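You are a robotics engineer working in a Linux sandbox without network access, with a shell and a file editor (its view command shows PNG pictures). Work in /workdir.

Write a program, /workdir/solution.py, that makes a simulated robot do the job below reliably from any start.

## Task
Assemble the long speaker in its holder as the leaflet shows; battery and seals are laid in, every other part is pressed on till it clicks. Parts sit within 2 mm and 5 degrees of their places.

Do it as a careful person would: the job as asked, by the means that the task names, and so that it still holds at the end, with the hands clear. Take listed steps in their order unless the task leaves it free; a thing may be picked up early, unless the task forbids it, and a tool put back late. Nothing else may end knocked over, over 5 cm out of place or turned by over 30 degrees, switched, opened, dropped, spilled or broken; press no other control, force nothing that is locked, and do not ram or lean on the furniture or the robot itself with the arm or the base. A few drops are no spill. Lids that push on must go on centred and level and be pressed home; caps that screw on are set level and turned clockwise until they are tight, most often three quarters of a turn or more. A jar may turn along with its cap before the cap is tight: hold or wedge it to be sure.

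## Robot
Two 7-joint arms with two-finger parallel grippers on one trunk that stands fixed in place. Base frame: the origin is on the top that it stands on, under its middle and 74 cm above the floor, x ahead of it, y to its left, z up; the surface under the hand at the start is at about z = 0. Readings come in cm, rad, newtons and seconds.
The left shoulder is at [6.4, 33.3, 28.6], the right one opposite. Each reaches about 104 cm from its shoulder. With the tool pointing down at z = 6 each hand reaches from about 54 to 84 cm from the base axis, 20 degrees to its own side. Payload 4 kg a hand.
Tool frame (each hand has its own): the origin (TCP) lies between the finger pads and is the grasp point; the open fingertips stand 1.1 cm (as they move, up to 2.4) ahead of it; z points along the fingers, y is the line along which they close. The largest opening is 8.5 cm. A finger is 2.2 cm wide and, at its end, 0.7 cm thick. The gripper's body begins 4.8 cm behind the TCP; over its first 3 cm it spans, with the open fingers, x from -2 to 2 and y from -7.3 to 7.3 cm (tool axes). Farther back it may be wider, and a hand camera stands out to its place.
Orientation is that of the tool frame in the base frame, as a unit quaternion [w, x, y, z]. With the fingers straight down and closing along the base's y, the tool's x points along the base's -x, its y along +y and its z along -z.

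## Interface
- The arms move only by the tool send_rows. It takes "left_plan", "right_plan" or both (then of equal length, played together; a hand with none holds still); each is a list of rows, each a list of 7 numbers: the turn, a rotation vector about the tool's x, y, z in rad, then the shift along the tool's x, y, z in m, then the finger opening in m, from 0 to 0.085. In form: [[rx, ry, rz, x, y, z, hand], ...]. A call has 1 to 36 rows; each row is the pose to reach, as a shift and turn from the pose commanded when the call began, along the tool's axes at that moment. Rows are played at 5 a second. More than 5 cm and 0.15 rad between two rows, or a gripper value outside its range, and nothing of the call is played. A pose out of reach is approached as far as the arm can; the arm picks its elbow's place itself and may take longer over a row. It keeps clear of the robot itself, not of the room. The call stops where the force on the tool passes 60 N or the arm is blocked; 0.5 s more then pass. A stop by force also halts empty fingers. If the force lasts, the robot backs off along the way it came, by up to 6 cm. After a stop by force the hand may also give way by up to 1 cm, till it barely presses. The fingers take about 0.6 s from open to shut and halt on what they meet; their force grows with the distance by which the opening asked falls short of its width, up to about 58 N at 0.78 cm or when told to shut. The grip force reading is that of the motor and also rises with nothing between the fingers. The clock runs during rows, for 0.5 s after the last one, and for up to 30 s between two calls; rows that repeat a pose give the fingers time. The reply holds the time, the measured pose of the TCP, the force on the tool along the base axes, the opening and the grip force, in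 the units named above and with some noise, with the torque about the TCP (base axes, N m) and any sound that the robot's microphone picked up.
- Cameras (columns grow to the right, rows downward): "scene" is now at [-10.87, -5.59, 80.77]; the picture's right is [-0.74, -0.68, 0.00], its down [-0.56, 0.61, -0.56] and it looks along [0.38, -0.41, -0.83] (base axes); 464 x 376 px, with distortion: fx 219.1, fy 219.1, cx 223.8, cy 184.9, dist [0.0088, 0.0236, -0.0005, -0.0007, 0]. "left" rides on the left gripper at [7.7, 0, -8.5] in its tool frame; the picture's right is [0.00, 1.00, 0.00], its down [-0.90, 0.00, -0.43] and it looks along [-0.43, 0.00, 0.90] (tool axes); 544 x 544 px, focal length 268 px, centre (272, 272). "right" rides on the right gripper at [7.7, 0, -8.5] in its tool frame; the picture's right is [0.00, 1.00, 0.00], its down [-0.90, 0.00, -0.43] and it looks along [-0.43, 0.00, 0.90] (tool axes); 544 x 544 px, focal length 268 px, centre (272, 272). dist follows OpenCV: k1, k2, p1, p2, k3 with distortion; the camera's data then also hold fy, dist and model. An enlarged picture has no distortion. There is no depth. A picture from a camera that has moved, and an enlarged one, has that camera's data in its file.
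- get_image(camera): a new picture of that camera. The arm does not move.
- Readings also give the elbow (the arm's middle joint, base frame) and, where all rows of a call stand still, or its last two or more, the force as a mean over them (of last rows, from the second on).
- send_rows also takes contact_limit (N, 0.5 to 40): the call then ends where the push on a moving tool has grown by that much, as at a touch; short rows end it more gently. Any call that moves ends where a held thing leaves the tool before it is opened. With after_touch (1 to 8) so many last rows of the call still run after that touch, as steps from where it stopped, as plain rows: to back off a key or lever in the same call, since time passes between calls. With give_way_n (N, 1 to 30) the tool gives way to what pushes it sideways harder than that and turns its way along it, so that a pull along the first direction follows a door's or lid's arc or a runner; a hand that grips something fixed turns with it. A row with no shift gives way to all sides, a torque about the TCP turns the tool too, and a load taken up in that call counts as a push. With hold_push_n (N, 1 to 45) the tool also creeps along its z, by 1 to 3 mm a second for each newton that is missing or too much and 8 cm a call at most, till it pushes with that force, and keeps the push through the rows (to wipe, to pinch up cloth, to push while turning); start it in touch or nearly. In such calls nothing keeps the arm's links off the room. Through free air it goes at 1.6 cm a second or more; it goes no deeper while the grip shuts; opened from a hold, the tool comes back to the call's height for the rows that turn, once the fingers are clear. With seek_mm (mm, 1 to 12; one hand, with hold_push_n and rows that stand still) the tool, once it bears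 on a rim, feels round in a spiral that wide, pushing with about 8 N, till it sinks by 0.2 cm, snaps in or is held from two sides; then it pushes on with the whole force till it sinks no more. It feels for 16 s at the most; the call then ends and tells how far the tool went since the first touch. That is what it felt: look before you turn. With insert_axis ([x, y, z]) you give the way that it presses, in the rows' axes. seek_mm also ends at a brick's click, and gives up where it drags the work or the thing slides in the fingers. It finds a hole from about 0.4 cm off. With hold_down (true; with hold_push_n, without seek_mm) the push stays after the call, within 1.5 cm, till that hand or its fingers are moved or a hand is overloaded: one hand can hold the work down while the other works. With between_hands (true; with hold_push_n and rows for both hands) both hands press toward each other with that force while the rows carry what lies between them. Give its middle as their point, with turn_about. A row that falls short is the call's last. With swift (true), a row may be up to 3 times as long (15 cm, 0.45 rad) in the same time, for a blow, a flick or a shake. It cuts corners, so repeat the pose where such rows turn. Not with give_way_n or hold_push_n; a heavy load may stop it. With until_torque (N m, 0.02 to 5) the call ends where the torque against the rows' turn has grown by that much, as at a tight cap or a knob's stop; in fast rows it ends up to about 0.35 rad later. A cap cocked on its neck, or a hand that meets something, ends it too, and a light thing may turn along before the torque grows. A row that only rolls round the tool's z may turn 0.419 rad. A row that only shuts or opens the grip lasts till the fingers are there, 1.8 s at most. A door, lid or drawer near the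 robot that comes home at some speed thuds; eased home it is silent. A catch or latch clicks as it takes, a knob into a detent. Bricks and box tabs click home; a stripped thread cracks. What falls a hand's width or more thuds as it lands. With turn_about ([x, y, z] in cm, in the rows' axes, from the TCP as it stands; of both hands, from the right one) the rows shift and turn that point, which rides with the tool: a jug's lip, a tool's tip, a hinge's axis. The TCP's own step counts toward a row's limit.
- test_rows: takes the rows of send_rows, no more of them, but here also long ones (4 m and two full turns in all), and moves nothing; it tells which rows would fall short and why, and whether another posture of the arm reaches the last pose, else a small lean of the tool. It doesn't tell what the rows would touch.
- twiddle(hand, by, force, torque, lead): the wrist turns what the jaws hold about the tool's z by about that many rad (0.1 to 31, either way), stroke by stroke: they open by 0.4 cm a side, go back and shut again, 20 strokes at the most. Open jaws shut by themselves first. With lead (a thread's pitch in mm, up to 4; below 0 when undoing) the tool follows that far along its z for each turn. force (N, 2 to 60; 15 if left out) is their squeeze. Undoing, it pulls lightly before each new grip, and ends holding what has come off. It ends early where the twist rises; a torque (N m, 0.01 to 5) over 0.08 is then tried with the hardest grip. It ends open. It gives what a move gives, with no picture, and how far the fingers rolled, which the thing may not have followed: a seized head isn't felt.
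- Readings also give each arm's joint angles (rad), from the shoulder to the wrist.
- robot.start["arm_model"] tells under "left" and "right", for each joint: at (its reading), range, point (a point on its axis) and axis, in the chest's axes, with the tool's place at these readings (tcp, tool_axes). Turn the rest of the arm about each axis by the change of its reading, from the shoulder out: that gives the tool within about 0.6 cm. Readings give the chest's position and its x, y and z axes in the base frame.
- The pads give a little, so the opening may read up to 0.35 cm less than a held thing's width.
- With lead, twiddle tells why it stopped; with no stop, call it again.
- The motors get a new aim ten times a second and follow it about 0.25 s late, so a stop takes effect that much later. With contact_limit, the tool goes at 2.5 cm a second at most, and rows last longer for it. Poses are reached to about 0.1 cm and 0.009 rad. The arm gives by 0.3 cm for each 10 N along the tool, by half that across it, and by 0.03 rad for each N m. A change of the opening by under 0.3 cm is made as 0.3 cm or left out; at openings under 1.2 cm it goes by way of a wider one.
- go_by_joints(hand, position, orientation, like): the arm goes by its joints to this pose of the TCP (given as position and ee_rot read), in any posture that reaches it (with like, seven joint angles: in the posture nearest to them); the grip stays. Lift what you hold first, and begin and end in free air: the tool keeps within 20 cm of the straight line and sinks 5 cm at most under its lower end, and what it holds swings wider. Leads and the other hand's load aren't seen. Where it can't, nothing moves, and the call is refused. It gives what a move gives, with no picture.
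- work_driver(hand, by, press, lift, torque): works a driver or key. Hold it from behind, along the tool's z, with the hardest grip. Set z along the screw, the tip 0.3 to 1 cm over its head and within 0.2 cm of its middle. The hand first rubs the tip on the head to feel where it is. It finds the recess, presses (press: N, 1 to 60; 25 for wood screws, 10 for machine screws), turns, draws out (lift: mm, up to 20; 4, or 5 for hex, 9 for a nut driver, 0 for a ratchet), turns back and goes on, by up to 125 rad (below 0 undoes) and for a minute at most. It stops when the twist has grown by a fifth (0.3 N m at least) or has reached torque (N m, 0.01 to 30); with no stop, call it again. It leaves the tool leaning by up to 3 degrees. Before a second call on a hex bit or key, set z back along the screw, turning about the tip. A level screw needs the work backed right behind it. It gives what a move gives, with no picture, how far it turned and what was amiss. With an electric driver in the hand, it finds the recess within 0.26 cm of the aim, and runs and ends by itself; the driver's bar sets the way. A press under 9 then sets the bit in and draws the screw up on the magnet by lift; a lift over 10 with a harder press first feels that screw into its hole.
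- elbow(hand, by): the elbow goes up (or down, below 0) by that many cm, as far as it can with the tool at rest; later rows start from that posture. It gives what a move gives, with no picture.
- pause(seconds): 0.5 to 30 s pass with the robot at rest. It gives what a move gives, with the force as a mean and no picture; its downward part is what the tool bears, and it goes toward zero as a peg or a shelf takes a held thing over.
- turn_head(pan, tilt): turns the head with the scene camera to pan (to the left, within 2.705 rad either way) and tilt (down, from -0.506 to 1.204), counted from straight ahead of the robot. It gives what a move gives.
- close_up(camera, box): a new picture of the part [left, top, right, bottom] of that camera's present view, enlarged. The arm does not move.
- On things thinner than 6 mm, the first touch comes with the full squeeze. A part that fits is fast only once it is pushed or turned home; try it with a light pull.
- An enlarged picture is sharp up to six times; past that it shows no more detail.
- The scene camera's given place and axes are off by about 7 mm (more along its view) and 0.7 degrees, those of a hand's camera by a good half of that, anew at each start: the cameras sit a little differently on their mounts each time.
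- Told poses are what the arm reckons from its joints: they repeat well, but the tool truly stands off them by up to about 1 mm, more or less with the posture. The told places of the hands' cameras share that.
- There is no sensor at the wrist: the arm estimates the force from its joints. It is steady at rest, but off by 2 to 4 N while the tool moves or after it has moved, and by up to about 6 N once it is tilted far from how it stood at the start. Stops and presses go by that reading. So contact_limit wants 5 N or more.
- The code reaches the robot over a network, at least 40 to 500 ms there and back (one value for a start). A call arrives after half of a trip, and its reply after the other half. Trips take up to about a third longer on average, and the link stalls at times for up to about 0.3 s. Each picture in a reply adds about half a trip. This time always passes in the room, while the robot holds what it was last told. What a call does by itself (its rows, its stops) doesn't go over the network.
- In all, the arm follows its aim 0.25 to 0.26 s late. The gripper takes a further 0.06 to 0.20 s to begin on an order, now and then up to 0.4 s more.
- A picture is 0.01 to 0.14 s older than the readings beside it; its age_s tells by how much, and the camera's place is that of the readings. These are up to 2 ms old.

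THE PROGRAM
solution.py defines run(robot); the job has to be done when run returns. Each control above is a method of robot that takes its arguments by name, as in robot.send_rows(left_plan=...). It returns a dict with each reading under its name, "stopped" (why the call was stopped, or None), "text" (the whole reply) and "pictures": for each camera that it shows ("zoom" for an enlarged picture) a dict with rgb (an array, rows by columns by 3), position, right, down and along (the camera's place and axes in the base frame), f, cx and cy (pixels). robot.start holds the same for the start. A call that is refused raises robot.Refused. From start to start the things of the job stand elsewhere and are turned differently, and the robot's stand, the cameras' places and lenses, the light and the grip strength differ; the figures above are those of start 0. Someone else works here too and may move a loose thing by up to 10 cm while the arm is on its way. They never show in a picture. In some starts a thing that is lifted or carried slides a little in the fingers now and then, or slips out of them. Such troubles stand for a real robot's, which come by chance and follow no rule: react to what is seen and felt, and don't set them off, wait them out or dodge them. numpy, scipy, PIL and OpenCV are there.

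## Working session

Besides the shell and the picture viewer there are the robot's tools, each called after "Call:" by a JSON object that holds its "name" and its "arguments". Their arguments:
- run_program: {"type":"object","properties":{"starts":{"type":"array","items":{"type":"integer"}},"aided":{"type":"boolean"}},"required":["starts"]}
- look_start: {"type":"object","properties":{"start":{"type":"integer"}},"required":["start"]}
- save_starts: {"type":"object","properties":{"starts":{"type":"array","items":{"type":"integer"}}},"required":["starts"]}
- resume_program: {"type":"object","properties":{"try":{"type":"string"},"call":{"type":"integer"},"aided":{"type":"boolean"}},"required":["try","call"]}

Start 0 reads:
clock: 0.0
left_position: [45.22, -8.35, 25.05]
left_ee_rot: [0.0, 0.0, 1.0, 0.001]
left_wrist_force: [0.0, 0.0, -0.1]
left_moment: [0.0, 0.0, -0.03]
left_width: 8.51
left_grip_force: 0.0
left_joint angles: [0.887, 0.668, 0.155, 1.084, -0.098, 1.396, 2.396]
left_elbow: [23.02, 13.12, 61.6]
right_position: [6.17, -67.64, 35.76]
right_ee_rot: [0.0, 0.0, 1.0, 0.0]
right_wrist_force: [0.0, 0.0, 0.1]
right_moment: [0.0, 0.0, 0.0]
right_width: 8.51
right_grip_force: 0.0
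right_joint angles: [-1.492, 0.079, 0.086, 1.614, -0.007, 1.449, -1.564]
right_elbow: [5.72, -36.41, 70.52]
chest position: [0.01, 0.01, 28.58]
chest axes: [[1.0, 0.0, 0.0], [0.0, 1.0, 0.0], [0.0, 0.0, 1.0]]
head pan, tilt: [-0.829, 0.974]
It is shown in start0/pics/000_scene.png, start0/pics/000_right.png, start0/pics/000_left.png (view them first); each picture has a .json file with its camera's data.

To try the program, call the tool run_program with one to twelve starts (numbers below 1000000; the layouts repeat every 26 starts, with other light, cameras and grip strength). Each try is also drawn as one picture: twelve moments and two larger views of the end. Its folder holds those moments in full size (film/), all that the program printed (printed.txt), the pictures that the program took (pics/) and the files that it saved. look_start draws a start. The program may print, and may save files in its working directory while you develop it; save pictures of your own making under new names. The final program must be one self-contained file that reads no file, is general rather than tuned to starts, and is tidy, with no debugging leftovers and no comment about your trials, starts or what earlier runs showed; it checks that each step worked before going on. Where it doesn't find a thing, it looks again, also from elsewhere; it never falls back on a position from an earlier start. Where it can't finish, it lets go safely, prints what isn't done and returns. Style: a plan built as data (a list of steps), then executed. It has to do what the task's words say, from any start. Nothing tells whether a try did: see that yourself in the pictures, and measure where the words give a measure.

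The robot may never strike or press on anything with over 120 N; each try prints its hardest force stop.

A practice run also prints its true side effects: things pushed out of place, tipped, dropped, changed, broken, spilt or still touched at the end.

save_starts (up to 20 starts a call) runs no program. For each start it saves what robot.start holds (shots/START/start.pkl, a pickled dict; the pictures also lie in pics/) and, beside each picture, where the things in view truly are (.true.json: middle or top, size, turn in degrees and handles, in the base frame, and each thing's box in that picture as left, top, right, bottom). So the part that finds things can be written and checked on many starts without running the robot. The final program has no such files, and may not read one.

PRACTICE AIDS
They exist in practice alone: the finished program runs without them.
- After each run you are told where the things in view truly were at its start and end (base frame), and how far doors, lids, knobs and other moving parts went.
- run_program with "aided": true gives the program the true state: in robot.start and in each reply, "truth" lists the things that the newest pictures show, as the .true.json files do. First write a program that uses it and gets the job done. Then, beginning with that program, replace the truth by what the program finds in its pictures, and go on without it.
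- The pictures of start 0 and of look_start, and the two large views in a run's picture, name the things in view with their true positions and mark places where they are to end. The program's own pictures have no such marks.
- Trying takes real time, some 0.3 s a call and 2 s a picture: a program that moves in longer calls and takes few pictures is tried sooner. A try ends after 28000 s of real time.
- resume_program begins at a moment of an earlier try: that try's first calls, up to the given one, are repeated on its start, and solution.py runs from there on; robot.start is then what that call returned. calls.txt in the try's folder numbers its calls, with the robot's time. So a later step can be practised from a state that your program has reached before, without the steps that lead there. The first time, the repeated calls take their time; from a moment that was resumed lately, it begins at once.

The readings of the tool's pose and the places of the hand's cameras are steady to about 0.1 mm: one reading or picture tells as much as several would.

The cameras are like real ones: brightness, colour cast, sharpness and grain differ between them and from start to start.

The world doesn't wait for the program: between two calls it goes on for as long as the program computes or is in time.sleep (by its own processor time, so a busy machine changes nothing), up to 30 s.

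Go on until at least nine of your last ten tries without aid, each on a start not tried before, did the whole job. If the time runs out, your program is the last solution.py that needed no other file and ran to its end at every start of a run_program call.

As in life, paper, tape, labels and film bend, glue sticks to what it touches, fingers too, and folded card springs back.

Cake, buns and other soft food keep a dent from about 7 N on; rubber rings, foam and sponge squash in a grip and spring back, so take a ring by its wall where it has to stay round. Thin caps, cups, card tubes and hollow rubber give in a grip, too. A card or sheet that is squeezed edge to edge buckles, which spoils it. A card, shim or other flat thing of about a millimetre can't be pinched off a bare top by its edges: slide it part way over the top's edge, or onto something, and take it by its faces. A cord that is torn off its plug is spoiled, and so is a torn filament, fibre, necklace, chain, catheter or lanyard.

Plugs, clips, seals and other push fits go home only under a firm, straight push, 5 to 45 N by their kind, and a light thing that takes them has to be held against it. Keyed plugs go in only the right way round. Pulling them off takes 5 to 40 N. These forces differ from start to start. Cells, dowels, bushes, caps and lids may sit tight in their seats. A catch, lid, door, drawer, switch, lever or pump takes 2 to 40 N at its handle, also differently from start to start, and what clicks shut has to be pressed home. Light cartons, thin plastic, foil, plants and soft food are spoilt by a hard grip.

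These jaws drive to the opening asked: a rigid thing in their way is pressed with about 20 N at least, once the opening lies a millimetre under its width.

```bash
cd /workdir; ls -laR . | head -50; cat start0/pics/*.json; nproc; free -g; python3 -c "import numpy, scipy, cv2, PIL; print(numpy.__version__, scipy.__version__, cv2.__version__)"; pip list 2>/dev/null
```

```text
.:
total 16
drwxr-xr-x  4 agent agent 4096 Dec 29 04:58 .
drwxr-xr-x 22 root  root  4096 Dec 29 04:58 ..
drwxr-xr-x  2 agent agent 4096 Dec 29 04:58 pics
drwxr-xr-x  3 agent agent 4096 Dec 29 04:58 start0

./pics:
total 8
drwxr-xr-x 2 agent agent 4096 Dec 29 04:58 .
drwxr-xr-x 4 agent agent 4096 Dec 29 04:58 ..

./start0:
total 12
drwxr-xr-x 3 agent agent 4096 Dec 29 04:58 .
drwxr-xr-x 4 agent agent 4096 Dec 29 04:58 ..
drwxr-xr-x 2 agent agent 4096 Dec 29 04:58 pics

./start0/pics:
total 996
drwxr-xr-x 2 agent agent   4096 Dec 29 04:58 .
drwxr-xr-x 3 agent agent   4096 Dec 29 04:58 ..
-rw-r--r-- 1 agent agent    192 Jan  1  1970 000_left.json
-rw-r--r-- 1 agent agent 367317 Jan  1  1970 000_left.png
-rw-r--r-- 1 agent agent    191 Jan  1  1970 000_right.json
-rw-r--r-- 1 agent agent 331249 Jan  1  1970 000_right.png
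-rw-r--r-- 1 agent agent    276 Jan  1  1970 000_scene.json
-rw-r--r-- 1 agent agent 296283 Jan  1  1970 000_scene.png
{"position": [37.47, -8.33, 33.55], "right": [-0.0014, 1.0, 0.0019], "down": [0.9024, 0.0004, 0.4309], "along": [0.4309, 0.0023, -0.9024], "f": 267.9, "cx": 272.0, "cy": 272.0, "age_s": 0.046}{"position": [-1.48, -67.58, 44.2], "right": [-0.001, 1.0, 0.0001], "down": [0.9022, 0.0009, 0.4313], "along": [0.4313, 0.0005, -0.9022], "f": 267.9, "cx": 272.0, "cy": 272.0, "age_s": 0.047}{"position": [-10.87, -5.59, 80.77], "right": [-0.7367, -0.6762, 0.0], "down": [-0.5595, 0.6096, -0.5616], "along": [0.3797, -0.4138, -0.8274], "f": 219.1, "cx": 223.8, "cy": 184.9, "fy": 219.1, "dist": [0.0088, 0.0236, -0.0005, -0.0007, 0], "model": "radial", "age_s": 0.025}2
               total        used        free      shared  buff/cache   available
Mem:               3           0           3           0           0           3
Swap:              0           0           0
2.3.5 1.16.1 4.12.0
```

View /workdir/start0/pics/000_scene.png

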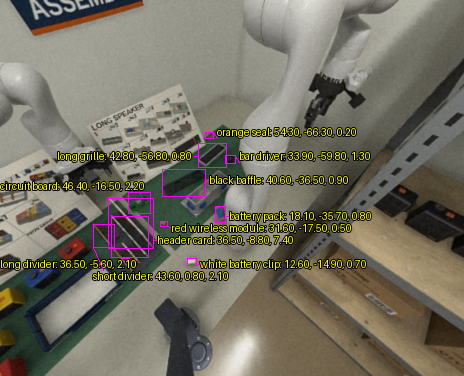

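View /workdir/start0/pics/000_right.png

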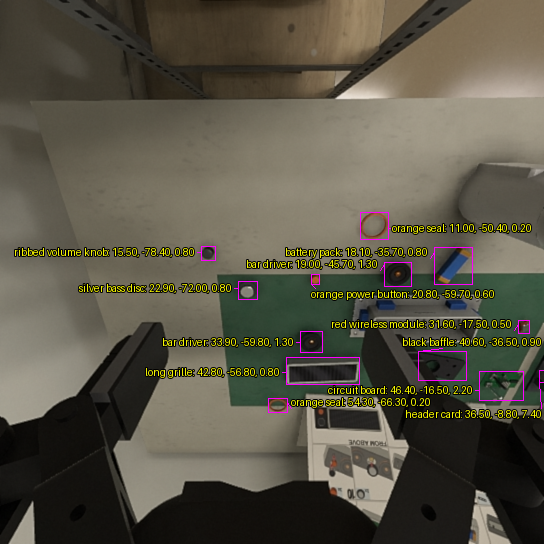

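View /workdir/start0/pics/000_left.png

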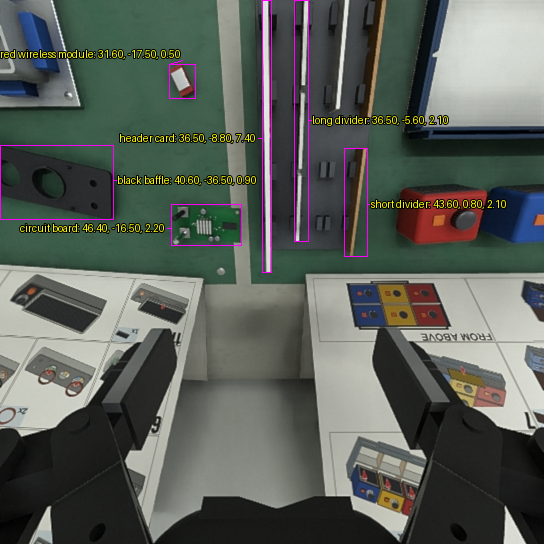

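Call:
{"name": "save_starts", "arguments": {"starts": [0,1,2,3,4,5,6,7,8,9,10,11,12]}}

```text
shots/0: start.pkl, pics/000_scene.true.json, pics/000_right.true.json, pics/000_left.true.json
shots/1: start.pkl, pics/000_scene.true.json, pics/000_right.true.json, pics/000_left.true.json
shots/2: start.pkl, pics/000_scene.true.json, pics/000_right.true.json, pics/000_left.true.json
shots/3: start.pkl, pics/000_scene.true.json, pics/000_right.true.json, pics/000_left.true.json
shots/4: start.pkl, pics/000_scene.true.json, pics/000_right.true.json, pics/000_left.true.json
shots/5: start.pkl, pics/000_scene.true.json, pics/000_right.true.json, pics/000_left.true.json
shots/6: start.pkl, pics/000_scene.true.json, pics/000_right.true.json, pics/000_left.true.json
shots/7: start.pkl, pics/000_scene.true.json, pics/000_right.true.json, pics/000_left.true.json
shots/8: start.pkl, pics/000_scene.true.json, pics/000_right.true.json, pics/000_left.true.json
shots/9: start.pkl, pics/000_scene.true.json, pics/000_right.true.json, pics/000_left.true.json
shots/10: start.pkl, pics/000_scene.true.json, pics/000_right.true.json, pics/000_left.true.json
shots/11: start.pkl, pics/000_scene.true.json, pics/000_right.true.json, pics/000_left.true.json
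shots/12: start.pkl, pics/000_scene.true.json, pics/000_right.true.json, pics/000_left.true.json
```

Call:
{"name": "look_start", "arguments": {"start": 1}}

```text
clock: 0.0
left_position: [45.97, -1.75, 36.09]
left_ee_rot: [0.0, 0.0, 1.0, 0.0]
left_wrist_force: [0.0, 0.0, 0.3]
left_moment: [0.07, -0.01, -0.03]
left_width: 8.52
left_grip_force: 0.1
left_joint angles: [0.764, 0.538, 0.106, 0.96, -0.054, 1.646, 2.464]
left_elbow: [22.0, 18.41, 64.7]
right_position: [6.29, -67.64, 34.8]
right_ee_rot: [0.0, -0.001, 1.0, -0.001]
right_wrist_force: [0.0, 0.0, 0.1]
right_moment: [0.01, 0.01, 0.0]
right_width: 8.52
right_grip_force: 0.2
right_joint angles: [-1.524, 0.082, 0.049, 1.641, -0.005, 1.417, -1.567]
right_elbow: [5.59, -36.5, 70.49]
chest position: [0.0, -0.0, 28.57]
chest axes: [[1.0, 0.0004, 0.0], [-0.0004, 1.0, 0.0], [0.0, 0.0, 1.0]]
head pan, tilt: [-0.716, 0.833]
pictures: runs/002_start1/pics/000_scene.png, runs/002_start1/pics/000_right.png, runs/002_start1/pics/000_left.png
```

```bash
cd /workdir; cat shots/0/pics/000_right.true.json; echo; cat shots/0/pics/000_scene.true.json; echo; python3 -c "
import pickle
s=pickle.load(open('shots/0/start.pkl','rb'))
for k,v in s.items():
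    if k=='pictures':
        for c,p in v.items(): print(c,{a:(b if a!='rgb' else b.shape) for a,b in p.items()})
    else: print(k,':',v)
"
```

```text
{"time_s": 0.0, "things": [{"name": "battery pack", "centre": [18.1, -35.7, 0.8], "size": [6.4, 2.2, 1.6], "yaw": 154.0, "tilt": 0, "foot_top_z": [0.0, 1.6], "box": [434, 247, 472, 284]}, {"name": "orange seal", "centre": [54.3, -66.3, 0.2], "size": [4.4, 4.4, 0.4], "yaw": 139.0, "tilt": 0, "foot_top_z": [0.0, 0.4], "box": [268, 398, 287, 412]}, {"name": "orange seal", "centre": [11.0, -50.4, 0.2], "size": [4.4, 4.4, 0.4], "yaw": -78.0, "tilt": 0, "foot_top_z": [0.0, 0.4], "box": [360, 212, 388, 239]}, {"name": "white battery clip", "centre": [12.6, -14.9, 0.7], "size": [1.4, 2.9, 1.3], "yaw": 142.0, "tilt": 0, "foot_top_z": [0.0, 1.3]}, {"name": "circuit board", "centre": [46.4, -16.5, 2.2], "size": [8.2, 4.4, 4.4], "yaw": -94.0, "tilt": 0, "foot_top_z": [0.0, 4.4], "box": [479, 371, 523, 400]}, {"name": "red wireless module", "centre": [31.6, -17.5, 0.5], "size": [2.4, 1.4, 1.0], "yaw": -157.0, "tilt": 0, "foot_top_z": [0.0, 1.0], "box": [518, 320, 529, 333]}, {"name": "black baffle", "centre": [40.6, -36.5, 0.9], "size": [19.0, 5.6, 1.7], "yaw": 77.0, "tilt": 0, "foot_top_z": [0.0, 1.7], "box": [418, 351, 466, 380]}, {"name": "bar driver", "centre": [33.9, -59.8, 1.3], "size": [4.4, 4.4, 2.6], "yaw": -93.0, "tilt": 0, "foot_top_z": [0.0, 2.7], "box": [300, 331, 322, 352]}, {"name": "bar driver", "centre": [19.0, -45.7, 1.3], "size": [4.4, 4.4, 2.6], "yaw": 37.0, "tilt": 0, "foot_top_z": [0.0, 2.7], "box": [384, 262, 411, 286]}, {"name": "silver bass disc", "centre": [22.9, -72.0, 0.8], "size": [3.6, 3.6, 1.6], "yaw": 161.0, "tilt": 0, "foot_top_z": [0.0, 1.6], "box": [238, 281, 257, 299]}, {"name": "ribbed volume knob",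 "centre": [15.5, -78.4, 0.8], "size": [2.0, 2.0, 1.5], "yaw": -88.0, "tilt": 0, "foot_top_z": [0.0, 1.5], "box": [201, 246, 215, 260]}, {"name": "orange power button", "centre": [20.8, -59.7, 0.6], "size": [1.4, 1.4, 1.1], "yaw": 5.0, "tilt": 0, "foot_top_z": [0.0, 1.1], "box": [311, 274, 319, 284]}, {"name": "long grille", "centre": [42.8, -56.8, 0.8], "size": [15.2, 5.6, 1.6], "yaw": -88.0, "tilt": 0, "foot_top_z": [0.0, 1.6], "box": [286, 357, 359, 384]}, {"name": "header card", "centre": [36.5, -8.8, 7.4], "size": [20.0, 0.3, 13.5], "yaw": -180.0, "tilt": 0, "foot_top_z": [0.6, 14.1], "box": [539, 370, 544, 382]}, {"name": "long divider", "centre": [36.5, -5.6, 2.1], "size": [22.0, 0.3, 3.0], "yaw": -180.0, "tilt": 0, "foot_top_z": [0.6, 3.6]}, {"name": "short divider", "centre": [43.6, 0.8, 2.1], "size": [11.5, 0.3, 3.0], "yaw": -180.0, "tilt": 0, "foot_top_z": [0.6, 3.6]}]}
{"time_s": 0.0, "things": [{"name": "battery pack", "centre": [18.1, -35.7, 0.8], "size": [6.4, 2.2, 1.6], "yaw": 154.0, "tilt": 0, "foot_top_z": [0.0, 1.6], "box": [215, 206, 225, 222]}, {"name": "orange seal", "centre": [54.3, -66.3, 0.2], "size": [4.4, 4.4, 0.4], "yaw": 139.0, "tilt": 0, "foot_top_z": [0.0, 0.4], "box": [205, 132, 213, 138]}, {"name": "orange seal", "centre": [11.0, -50.4, 0.2], "size": [4.4, 4.4, 0.4], "yaw": -78.0, "tilt": 0, "foot_top_z": [0.0, 0.4]}, {"name": "white battery clip", "centre": [12.6, -14.9, 0.7], "size": [1.4, 2.9, 1.3], "yaw": 142.0, "tilt": 0, "foot_top_z": [0.0, 1.3], "box": [187, 258, 196, 265]}, {"name": "circuit board", "centre": [46.4, -16.5, 2.2], "size": [8.2, 4.4, 4.4], "yaw": -94.0, "tilt": 0, "foot_top_z": [0.0, 4.4], "box": [128, 192, 150, 213]}, {"name": "red wireless module", "centre": [31.6, -17.5, 0.5], "size": [2.4, 1.4, 1.0], "yaw": -157.0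, "tilt": 0, "foot_top_z": [0.0, 1.0], "box": [160, 221, 167, 226]}, {"name": "black baffle", "centre": [40.6, -36.5, 0.9], "size": [19.0, 5.6, 1.7], "yaw": 77.0, "tilt": 0, "foot_top_z": [0.0, 1.7], "box": [162, 169, 205, 196]}, {"name": "bar driver", "centre": [33.9, -59.8, 1.3], "size": [4.4, 4.4, 2.6], "yaw": -93.0, "tilt": 0, "foot_top_z": [0.0, 2.7], "box": [225, 155, 235, 163]}, {"name": "bar driver", "centre": [19.0, -45.7, 1.3], "size": [4.4, 4.4, 2.6], "yaw": 37.0, "tilt": 0, "foot_top_z": [0.0, 2.7]}, {"name": "silver bass disc", "centre": [22.9, -72.0, 0.8], "size": [3.6, 3.6, 1.6], "yaw": 161.0, "tilt": 0, "foot_top_z": [0.0, 1.6]}, {"name": "ribbed volume knob", "centre": [15.5, -78.4, 0.8], "size": [2.0, 2.0, 1.5], "yaw": -88.0, "tilt": 0, "foot_top_z": [0.0, 1.5]}, {"name": "orange power button", "centre": [20.8, -59.7, 0.6], "size": [1.4, 1.4, 1.1], "yaw": 5.0, "tilt": 0, "foot_top_z": [0.0, 1.1]}, {"name": "long grille", "centre": [42.8, -56.8, 0.8], "size": [15.2, 5.6, 1.6], "yaw": -88.0, "tilt": 0, "foot_top_z": [0.0, 1.6], "box": [198, 143, 226, 167]}, {"name": "header card", "centre": [36.5, -8.8, 7.4], "size": [20.0, 0.3, 13.5], "yaw": -180.0, "tilt": 0, "foot_top_z": [0.6, 14.1], "box": [108, 198, 153, 248]}, {"name": "long divider", "centre": [36.5, -5.6, 2.1], "size": [22.0, 0.3, 3.0], "yaw": -180.0, "tilt": 0, "foot_top_z": [0.6, 3.6], "box": [111, 216, 148, 257]}, {"name": "short divider", "centre": [43.6, 0.8, 2.1], "size": [11.5, 0.3, 3.0], "yaw": -180.0, "tilt": 0, "foot_top_z": [0.6, 3.6], "box": [93, 224, 114, 247]}]}
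stopped : None
text : clock: 0.0
left_position: [45.22, -8.35, 25.05]
left_ee_rot: [0.0, 0.0, 1.0, 0.001]
left_wrist_force: [0.0, 0.0, -0.1]
left_moment: [0.0, 0.0, -0.03]
left_width: 8.51
left_grip_force: 0.0
left_joint angles: [0.887, 0.668, 0.155, 1.084, -0.098, 1.396, 2.396]
left_elbow: [23.02, 13.12, 61.6]
right_position: [6.17, -67.64, 35.76]
right_ee_rot: [0.0, 0.0, 1.0, 0.0]
right_wrist_force: [0.0, 0.0, 0.1]
right_moment: [0.0, 0.0, 0.0]
right_width: 8.51
right_grip_force: 0.0
right_joint angles: [-1.492, 0.079, 0.086, 1.614, -0.007, 1.449, -1.564]
right_elbow: [5.72, -36.41, 70.52]
chest position: [0.01, 0.01, 28.58]
chest axes: [[1.0, 0.0, 0.0], [0.0, 1.0, 0.0], [0.0, 0.0, 1.0]]
head pan, tilt: [-0.829, 0.974]
clock : 0.0
left_position : [45.22, -8.35, 25.05]
left_ee_rot : [0.0, 0.0, 1.0, 0.001]
left_wrist_force : [0.0, 0.0, -0.1]
left_moment : [0.0, 0.0, -0.03]
left_width : 8.51
left_grip_force : 0.0
left_joint angles : [0.887, 0.668, 0.155, 1.084, -0.098, 1.396, 2.396]
left_elbow : [23.02, 13.12, 61.6]
right_position : [6.17, -67.64, 35.76]
right_ee_rot : [0.0, 0.0, 1.0, 0.0]
right_wrist_force : [0.0, 0.0, 0.1]
right_moment : [0.0, 0.0, 0.0]
right_width : 8.51
right_grip_force : 0.0
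right_joint angles : [-1.492, 0.079, 0.086, 1.614, -0.007, 1.449, -1.564]
right_elbow : [5.72, -36.41, 70.52]
chest position : [0.01, 0.01, 28.58]
chest axes : [[1.0, 0.0, 0.0], [0.0, 1.0, 0.0], [0.0, 0.0, 1.0]]
head pan, tilt : [-0.829, 0.974]
scene {'position': array([-10.87,  -5.59,  80.77]), 'right': array([-0.7367, -0.6762,  0.    ]), 'down': array([-0.5595,  0.6096, -0.5616]), 'along': array([ 0.3797, -0.4138, -0.8274]), 'f': 219.1, 'cx': 223.8, 'cy': 184.9, 'fy': 219.1, 'dist': array([ 0.0088,  0.0236, -0.0005, -0.0007,  0.    ]), 'model': 'radial', 'age_s': 0.025, 'rgb': (376, 464, 3)}
right {'position': array([ -1.48, -67.58,  44.2 ]), 'right': array([-1.e-03,  1.e+00,  1.e-04]), 'down': array([9.022e-01, 9.000e-04, 4.313e-01]), 'along': array([ 4.313e-01,  5.000e-04, -9.022e-01]), 'f': 267.9, 'cx': 272.0, 'cy': 272.0, 'age_s': 0.047, 'rgb': (544, 544, 3)}
left {'position': array([37.47, -8.33, 33.55]), 'right': array([-0.0014,  1.    ,  0.0019]), 'down': array([9.024e-01, 4.000e-04, 4.309e-01]), 'along': array([ 0.4309,  0.0023, -0.9024]), 'f': 267.9, 'cx': 272.0, 'cy': 272.0, 'age_s': 0.046, 'rgb': (544, 544, 3)}
arm_model : {'left': {'at': [0.88593, 0.66794, 0.15603, 1.08472, -0.09756, 1.39679, 2.39564], 'range': [[-3.05433, 3.05433], [-2.19911, 2.19911], [-3.05433, 3.05433], [0.03491, 2.53073], [-3.05433, 3.05433], [-2.04204, 2.04204], [-3.05433, 3.05433]], 'point': [[6.0, 33.0, -12.83], [6.42, 33.34, 0.0], [15.15, 23.65, 16.52], [22.96, 13.1, 32.98], [37.59, -1.28, 29.29], [45.24, -8.37, 27.44], [45.22, -8.37, 10.7]], 'axis': [[0.0, 0.0, -1.0], [0.7745, 0.6326, 0.0], [0.3918, -0.4796, 0.7851], [0.6879, 0.7194, 0.0962], [0.7233, -0.6682, -0.1741], [0.6787, 0.7345, 0.0004], [-0.0005, 0.001, -1.0]], 'slides': [False, False, False, False, False, False, False],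 'tcp': [45.22, -8.36, -3.51], 'tool_axes': [[-1.0, -0.0001, 0.0005], [-0.0001, 1.0, 0.001], [-0.0005, 0.001, -1.0]]}, 'right': {'at': [-1.49173, 0.07906, 0.08552, 1.61356, -0.00681, 1.44845, -1.56399], 'range': [[-3.05433, 3.05433], [-2.19911, 2.19911], [-3.05433, 3.05433], [0.03491, 2.53073], [-3.05433, 3.05433], [-2.04204, 2.04204], [-3.05433, 3.05433]], 'point': [[6.0, -33.0, -12.83], [5.46, -33.04, 0.0], [4.96, -34.75, 20.98], [5.73, -36.41, 41.94], [6.22, -57.1, 39.41], [6.16, -67.62, 38.13], [6.18, -67.63, 21.38]], 'axis': [[0.0, 0.0, 1.0], [0.9969, 0.0789, 0.0], [-0.0062, 0.0787, -0.9969], [1.0, -0.0063, -0.0068], [0.0071, 0.9926, 0.1213], [1.0, -0.0072, -0.0001], [0.0001, 0.0008, 1.0]], 'slides': [False, False, False, False, False, False, False], 'tcp': [6.17, -67.64, 7.18], 'tool_axes': [[-1.0, 0.0004, 0.0001], [0.0004, 1.0, -0.0008], [-0.0001, -0.0008, -1.0]]}}
```

View /workdir/runs/002_start1/pics/000_scene.png

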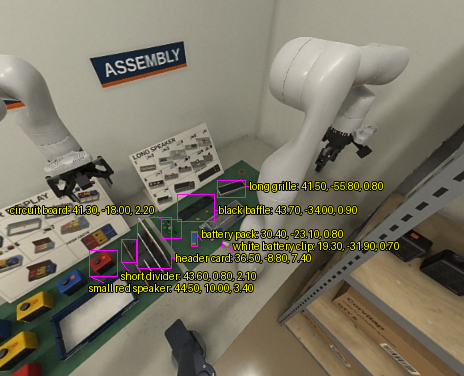

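View /workdir/shots/0/pics/000_scene.png

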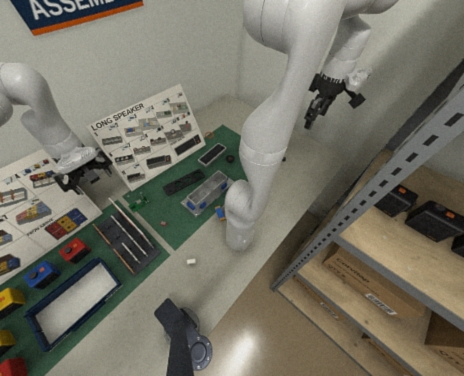

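Call:
{"name": "save_starts", "arguments": {"starts": [13,14,15,16,17,18,19,20,21,22,23,24,25,26,27]}}

```text
shots/13: start.pkl, pics/000_scene.true.json, pics/000_right.true.json, pics/000_left.true.json
shots/14: start.pkl, pics/000_scene.true.json, pics/000_right.true.json, pics/000_left.true.json
shots/15: start.pkl, pics/000_scene.true.json, pics/000_right.true.json, pics/000_left.true.json
shots/16: start.pkl, pics/000_scene.true.json, pics/000_right.true.json, pics/000_left.true.json
shots/17: start.pkl, pics/000_scene.true.json, pics/000_right.true.json, pics/000_left.true.json
shots/18: start.pkl, pics/000_scene.true.json, pics/000_right.true.json, pics/000_left.true.json
shots/19: start.pkl, pics/000_scene.true.json, pics/000_right.true.json, pics/000_left.true.json
shots/20: start.pkl, pics/000_scene.true.json, pics/000_right.true.json, pics/000_left.true.json
shots/21: start.pkl, pics/000_scene.true.json, pics/000_right.true.json, pics/000_left.true.json
shots/22: start.pkl, pics/000_scene.true.json, pics/000_right.true.json, pics/000_left.true.json
shots/23: start.pkl, pics/000_scene.true.json, pics/000_right.true.json, pics/000_left.true.json
shots/24: start.pkl, pics/000_scene.true.json, pics/000_right.true.json, pics/000_left.true.json
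shots/25: start.pkl, pics/000_scene.true.json, pics/000_right.true.json, pics/000_left.true.json
shots/26: start.pkl, pics/000_scene.true.json, pics/000_right.true.json, pics/000_left.true.json
shots/27: start.pkl, pics/000_scene.true.json, pics/000_right.true.json, pics/000_left.true.json
```

```bash
cd /workdir; python3 -c "
import json,pickle
for i in range(13):
    s=pickle.load(open(f'shots/{i}/start.pkl','rb'))
    print(i,s['left_position'],s['right_position'],s['right_ee_rot'],s['chest position'],s['head pan, tilt'])
    t=json.load(open(f'shots/{i}/pics/000_right.true.json'))
    for x in t['things']: print('    ',x['name'],x['centre'],x['yaw'],x['tilt'])
"
python3 -c "
from PIL import Image
W=Image.new('RGB',(544*3,544*2))
for i in range(6):
    W.paste(Image.open(f'/workdir/shots/{i}/pics/000_right.png'),(544*(i%3),544*(i//3)))
W.save('/tmp/m.png')"
```

```text
0 [45.22, -8.35, 25.05] [6.17, -67.64, 35.76] [0.0, 0.0, 1.0, 0.0] [0.01, 0.01, 28.58] [-0.829, 0.974]
     battery pack [18.1, -35.7, 0.8] 154.0 0
     orange seal [54.3, -66.3, 0.2] 139.0 0
     orange seal [11.0, -50.4, 0.2] -78.0 0
     white battery clip [12.6, -14.9, 0.7] 142.0 0
     circuit board [46.4, -16.5, 2.2] -94.0 0
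     red wireless module [31.6, -17.5, 0.5] -157.0 0
     black baffle [40.6, -36.5, 0.9] 77.0 0
     bar driver [33.9, -59.8, 1.3] -93.0 0
     bar driver [19.0, -45.7, 1.3] 37.0 0
     silver bass disc [22.9, -72.0, 0.8] 161.0 0
     ribbed volume knob [15.5, -78.4, 0.8] -88.0 0
     orange power button [20.8, -59.7, 0.6] 5.0 0
     long grille [42.8, -56.8, 0.8] -88.0 0
     header card [36.5, -8.8, 7.4] -180.0 0
     long divider [36.5, -5.6, 2.1] -180.0 0
     short divider [43.6, 0.8, 2.1] -180.0 0
1 [45.97, -1.75, 36.09] [6.29, -67.64, 34.8] [0.0, -0.001, 1.0, -0.001] [0.0, -0.0, 28.57] [-0.716, 0.833]
     battery pack [30.4, -23.1, 0.8] 140.0 0
     orange seal [31.7, -77.3, 0.2] -42.0 0
     orange seal [47.1, -69.6, 0.2] -76.0 0
     white battery clip [19.3, -31.9, 0.7] -74.0 0
     circuit board [41.3, -18.0, 2.2] 13.0 0
     red wireless module [37.4, -30.4, 0.5] 39.0 0
     black baffle [43.7, -34.0, 0.9] 88.0 0
     bar driver [11.9, -52.0, 1.3] 104.0 0
     bar driver [16.7, -42.9, 1.3] 111.0 0
     silver bass disc [23.5, -77.3, 0.8] 1.0 0
     ribbed volume knob [19.8, -59.0, 0.8] -7.0 0
     orange power button [38.0, -36.3, 0.6] 51.0 0
     long grille [41.5, -55.8, 0.8] -108.0 0
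     header card [36.5, -8.8, 7.4] -180.0 0
     short divider [43.6, 0.8, 2.1] -180.0 0
     small red speaker [44.5, 10.0, 3.4] -86.0 0
2 [45.89, -2.59, 36.1] [44.11, -55.36, 32.94] [0.002, -0.001, 1.0, 0.0] [0.0, -0.01, 28.59] [-1.026, 1.002]
     battery pack [18.2, -24.5, 0.8] -62.0 0
     orange seal [46.3, -39.2, 0.2] 84.0 0
     orange seal [43.2, -79.5, 0.2] -25.0 0
     white battery clip [32.0, -17.8, 0.7] -69.0 0
     circuit board [38.7, -29.5, 2.2] 48.0 0
     black baffle [17.9, -14.4, 0.9] -5.0 0
     bar driver [17.3, -34.7, 1.3] 3.0 0
     bar driver [47.1, -70.8, 1.3] 178.0 0
     silver bass disc [12.8, -71.4, 0.8] -75.0 0
     orange power button [43.8, -50.2, 0.6] 116.0 0
     long grille [34.3, -62.3, 0.8] -94.0 0
     header card [36.5, -8.8, 7.4] -180.0 0
     leaflet [61.4, -39.6, 13.3] -89.0 0
     short divider [43.6, 0.8, 2.1] -180.0 0
     long divider [36.5, -5.6, 2.1] -180.0 0
     small red speaker [44.5, 10.0, 3.4] -86.0 0
3 [45.83, -3.55, 36.14] [6.45, -80.18, 30.92] [-0.002, 0.0, 1.0, 0.001] [0.01, 0.01, 28.58] [-0.984, 0.888]
     battery pack [20.8, -22.1, 0.8] -117.0 0
     orange seal [51.9, -70.1, 0.2] 52.0 0
     orange seal [16.3, -77.5, 0.2] 178.0 0
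     white battery clip [14.5, -32.5, 0.7] 101.0 0
     circuit board [38.2, -17.7, 2.2] -147.0 0
     red wireless module [29.8, -22.8, 0.5] 22.0 0
     black baffle [39.4, -38.2, 0.9] -94.0 0
     bar driver [26.4, -74.3, 1.3] -21.0 0
     bar driver [13.8, -42.1, 1.3] 47.0 0
     silver bass disc [10.7, -64.7, 0.8] 7.0 0
     long grille [34.9, -65.2, 0.8] -82.0 0
     header card [36.5, -8.8, 7.4] -180.0 0
     short divider [43.6, 0.8, 2.1] -180.0 0
     long divider [36.5, -5.6, 2.1] -180.0 0
     small red speaker [44.5, 10.0, 3.4] -86.0 0
     price card [30.0, -2.4, 2.4] -180.0 0
4 [37.42, -3.81, 27.08] [6.23, -67.69, 32.64] [0.0, 0.0, 1.0, 0.0] [-0.0, -0.0, 28.58] [-0.719, 0.845]
     battery pack [16.6, -38.7, 0.8] 91.0 0
     orange seal [22.8, -59.1, 0.2] -60.0 0
     orange seal [21.5, -68.2, 0.2] 8.0 0
     white battery clip [32.3, -22.2, 0.7] -75.0 0
     circuit board [39.8, -19.4, 2.2] -48.0 0
     red wireless module [19.1, -29.1, 0.5] -20.0 0
     black baffle [39.9, -36.9, 0.9] -94.0 0
     bar driver [31.3, -70.8, 1.3] 104.0 0
     bar driver [26.6, -78.4, 1.3] -160.0 0
     silver bass disc [18.5, -51.9, 0.8] -118.0 0
     ribbed volume knob [16.2, -84.1, 0.8] 158.0 0
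     orange power button [38.0, -52.1, 0.6] 155.0 0
     long grille [41.5, -63.8, 0.8] 69.0 0
     header card [36.5, -8.8, 7.4] -180.0 0
     long divider [36.5, -5.6, 2.1] -180.0 0
     price card [30.0, -2.4, 2.4] -180.0 0
5 [53.86, -6.96, 32.99] [41.69, -46.82, 26.97] [0.0, -0.001, 1.0, 0.001] [0.02, -0.02, 28.57] [-0.492, 1.18]
     battery pack [10.0, 8.0, 0.8] 83.0 0
     orange seal [5.9, -7.9, 0.2] -67.0 0
     orange seal [17.3, -29.8, 0.2] 93.0 0
     circuit board [27.5, 3.0, 2.2] -108.0 0
     red wireless module [29.8, -6.0, 0.5] 178.0 0
     black baffle [36.1, 0.2, 0.9] 94.0 0
     bar driver [32.0, -16.7, 1.3] 76.0 0
     bar driver [-2.4, -44.0, 1.3] 145.0 0
     silver bass disc [8.8, -20.7, 0.8] -97.0 0
     ribbed volume knob [2.8, -23.0, 0.8] -72.0 0
     orange power button [40.1, -43.1, 0.6] -149.0 0
     long grille [26.5, -38.1, 0.8] 71.0 0
     leaflet [52.2, -13.4, 13.3] -89.0 0
6 [45.97, 1.14, 36.18] [41.87, -34.69, 33.16] [0.001, 0.001, 1.0, 0.0] [0.01, -0.0, 28.58] [-0.688, 1.056]
     battery pack [14.6, 8.0, 0.8] -115.0 0
     orange seal [36.6, -35.5, 0.2] -74.0 0
     orange seal [15.5, -29.7, 0.2] 106.0 0
     white battery clip [22.9, 5.2, 0.7] 62.0 0
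     circuit board [32.7, 5.7, 2.2] -76.0 0
     red wireless module [25.6, 11.1, 0.5] -89.0 0
     black baffle [32.5, -13.3, 0.9] -58.0 0
     bar driver [23.0, -27.7, 1.3] -6.0 0
     bar driver [27.2, -42.4, 1.3] -120.0 0
     silver bass disc [38.9, -27.1, 0.8] 121.0 0
     ribbed volume knob [24.3, -35.2, 0.8] 3.0 0
     long grille [2.0, -15.3, 0.8] 124.0 0
     leaflet [52.9, -10.0, 13.3] -90.0 0
     header card [26.5, 21.2, 7.4] -180.0 0
     long grey shell [19.0, -10.0, 2.8] -90.0 0
7 [45.72, -4.77, 36.11] [6.56, -80.28, 31.22] [0.0, -0.001, 1.0, -0.001] [0.01, -0.0, 28.59] [-0.897, 0.88]
     battery pack [18.9, -29.6, 0.8] 26.0 0
     orange seal [15.6, -66.0, 0.2] 139.0 0
     orange seal [37.9, -85.0, 0.2] 49.0 0
     white battery clip [46.7, -43.7, 0.7] 9.0 0
     circuit board [29.6, -26.8, 2.2] -176.0 0
     red wireless module [13.1, -44.6, 0.5] -77.0 0
     black baffle [40.9, -44.0, 0.9] -89.0 0
     bar driver [28.2, -82.9, 1.3] -89.0 0
     bar driver [17.1, -54.2, 1.3] 80.0 0
     silver bass disc [8.4, -68.3, 0.8] 153.0 0
     orange power button [30.2, -75.3, 0.6] 71.0 0
     long grille [39.7, -72.1, 0.8] 91.0 0
     header card [36.5, -18.8, 7.4] -180.0 0
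     small red speaker [44.5, 0.0, 3.4] -86.0 0
     short divider [43.6, -9.2, 2.1] -180.0 0
     leaflet [62.9, 7.0, 13.3] -90.0 0
8 [53.62, -8.61, 28.82] [40.98, -62.13, 34.14] [0.0, 0.0, 1.0, 0.0] [-0.01, 0.01, 28.59] [-0.349, 1.093]
     battery pack [9.2, 5.3, 0.8] 124.0 0
     orange seal [19.1, -49.0, 0.2] -60.0 0
     orange seal [8.5, -6.0, 0.2] -70.0 0
     white battery clip [15.5, 6.6, 0.7] 167.0 0
     circuit board [24.6, 13.2, 2.2] 176.0 0
     black baffle [30.6, -8.2, 0.9] -103.0 0
     bar driver [-6.6, -19.0, 1.3] -178.0 0
     bar driver [19.0, -23.9, 1.3] -147.0 0
     silver bass disc [28.9, -43.5, 0.8] 15.0 0
     ribbed volume knob [2.6, -11.1, 0.8] -109.0 0
     long grille [29.7, -27.8, 0.8] -107.0 0
     leaflet [52.9, -10.0, 13.3] -90.0 0
     long grey shell [19.0, -10.0, 2.8] -90.0 0
9 [36.94, -7.26, 36.08] [6.93, -80.54, 29.36] [0.001, 0.0, 1.0, -0.001] [-0.02, 0.01, 28.58] [-0.846, 1.061]
     battery pack [26.8, -32.6, 0.8] -43.0 0
     orange seal [37.0, -78.1, 0.2] -42.0 0
     orange seal [12.5, -53.9, 0.2] -170.0 0
     white battery clip [19.9, -30.4, 0.7] 134.0 0
     circuit board [15.9, -45.7, 2.2] 175.0 0
     red wireless module [49.6, -54.0, 0.5] 14.0 0
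     black baffle [41.6, -32.4, 0.9] -103.0 0
     bar driver [38.4, -66.8, 1.3] 64.0 0
     bar driver [22.7, -68.1, 1.3] -176.0 0
     silver bass disc [9.8, -67.4, 0.8] 119.0 0
     ribbed volume knob [39.2, -91.4, 0.8] 32.0 0
     orange power button [40.5, -85.9, 0.6] 20.0 0
     long grille [47.3, -66.6, 0.8] 103.0 0
     header card [36.5, -18.8, 7.4] -180.0 0
     short divider [43.6, -9.2, 2.1] -180.0 0
     price card [30.0, -12.4, 2.4] -180.0 0
10 [37.21, -5.74, 27.87] [48.23, -50.97, 26.23] [-0.001, 0.0, 1.0, 0.0] [-0.01, -0.01, 28.58] [-0.679, 1.122]
     battery pack [17.8, -25.4, 0.8] -155.0 0
     orange seal [39.6, -77.6, 0.2] 36.0 0
     orange seal [53.2, -68.9, 0.2] -63.0 0
     white battery clip [22.9, -32.1, 0.7] -26.0 0
     circuit board [10.5, -14.4, 2.2] 43.0 0
     red wireless module [29.6, -13.1, 0.5] 11.0 0
     black baffle [40.4, -28.1, 0.9] 106.0 0
     bar driver [47.9, -49.3, 1.3] -150.0 0
     ribbed volume knob [17.4, -77.6, 0.8] -34.0 0
     orange power button [47.5, -41.7, 0.6] -126.0 0
     long grille [39.4, -59.2, 0.8] -89.0 0
     header card [36.5, -8.8, 7.4] -180.0 0
     leaflet [62.4, -38.7, 13.3] -89.0 0
     long divider [36.5, -5.6, 2.1] -180.0 0
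     price card [30.0, -2.4, 2.4] -180.0 0
     short divider [43.6, 0.8, 2.1] -180.0 0
11 [53.57, -9.07, 27.8] [36.86, -50.73, 34.45] [0.0, 0.001, 1.0, 0.0] [0.0, 0.0, 28.57] [-0.695, 1.103]
     battery pack [6.5, -14.5, 0.8] -107.0 0
     orange seal [9.1, -65.8, 0.2] -44.0 0
     orange seal [36.4, -61.3, 0.2] 10.0 0
     white battery clip [21.1, -52.1, 0.7] 77.0 0
     circuit board [26.5, -23.1, 2.2] -116.0 0
     red wireless module [19.5, -16.2, 0.5] 89.0 0
     black baffle [42.0, -22.4, 0.9] -63.0 0
     bar driver [25.5, -60.4, 1.3] -158.0 0
     bar driver [53.5, -66.0, 1.3] 40.0 0
     silver bass disc [12.8, -54.6, 0.8] 0.0 0
     ribbed volume knob [37.9, -54.1, 0.8] -92.0 0
     orange power button [27.7, -54.7, 0.6] -121.0 0
     long grille [16.4, -35.8, 0.8] -97.0 0
     header card [36.5, -8.8, 7.4] -180.0 0
     short divider [43.6, 0.8, 2.1] -180.0 0
     long divider [36.5, -5.6, 2.1] -180.0 0
12 [45.81, -3.9, 36.12] [6.52, -80.16, 29.95] [0.0, -0.001, 1.0, 0.001] [-0.0, 0.0, 28.56] [-0.869, 0.911]
     battery pack [36.9, -22.0, 0.8] 52.0 0
     orange seal [14.7, -73.5, 0.2] -175.0 0
     orange seal [12.6, -40.8, 0.2] -7.0 0
     white battery clip [25.4, -56.6, 0.7] -146.0 0
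     circuit board [25.2, -21.1, 2.2] 6.0 0
     red wireless module [12.1, -26.5, 0.5] 59.0 0
     black baffle [43.6, -37.8, 0.9] -76.0 0
     bar driver [23.8, -69.8, 1.3] 41.0 0
     bar driver [12.6, -48.8, 1.3] 12.0 0
     silver bass disc [40.8, -52.6, 0.8] 157.0 0
     ribbed volume knob [11.7, -57.4, 0.8] -5.0 0
     orange power button [55.2, -70.0, 0.6] 10.0 0
     long grille [37.4, -65.1, 0.8] -117.0 0
     header card [36.5, -8.8, 7.4] -180.0 0
     short divider [43.6, 0.8, 2.1] -180.0 0
     long divider [36.5, -5.6, 2.1] -180.0 0
```

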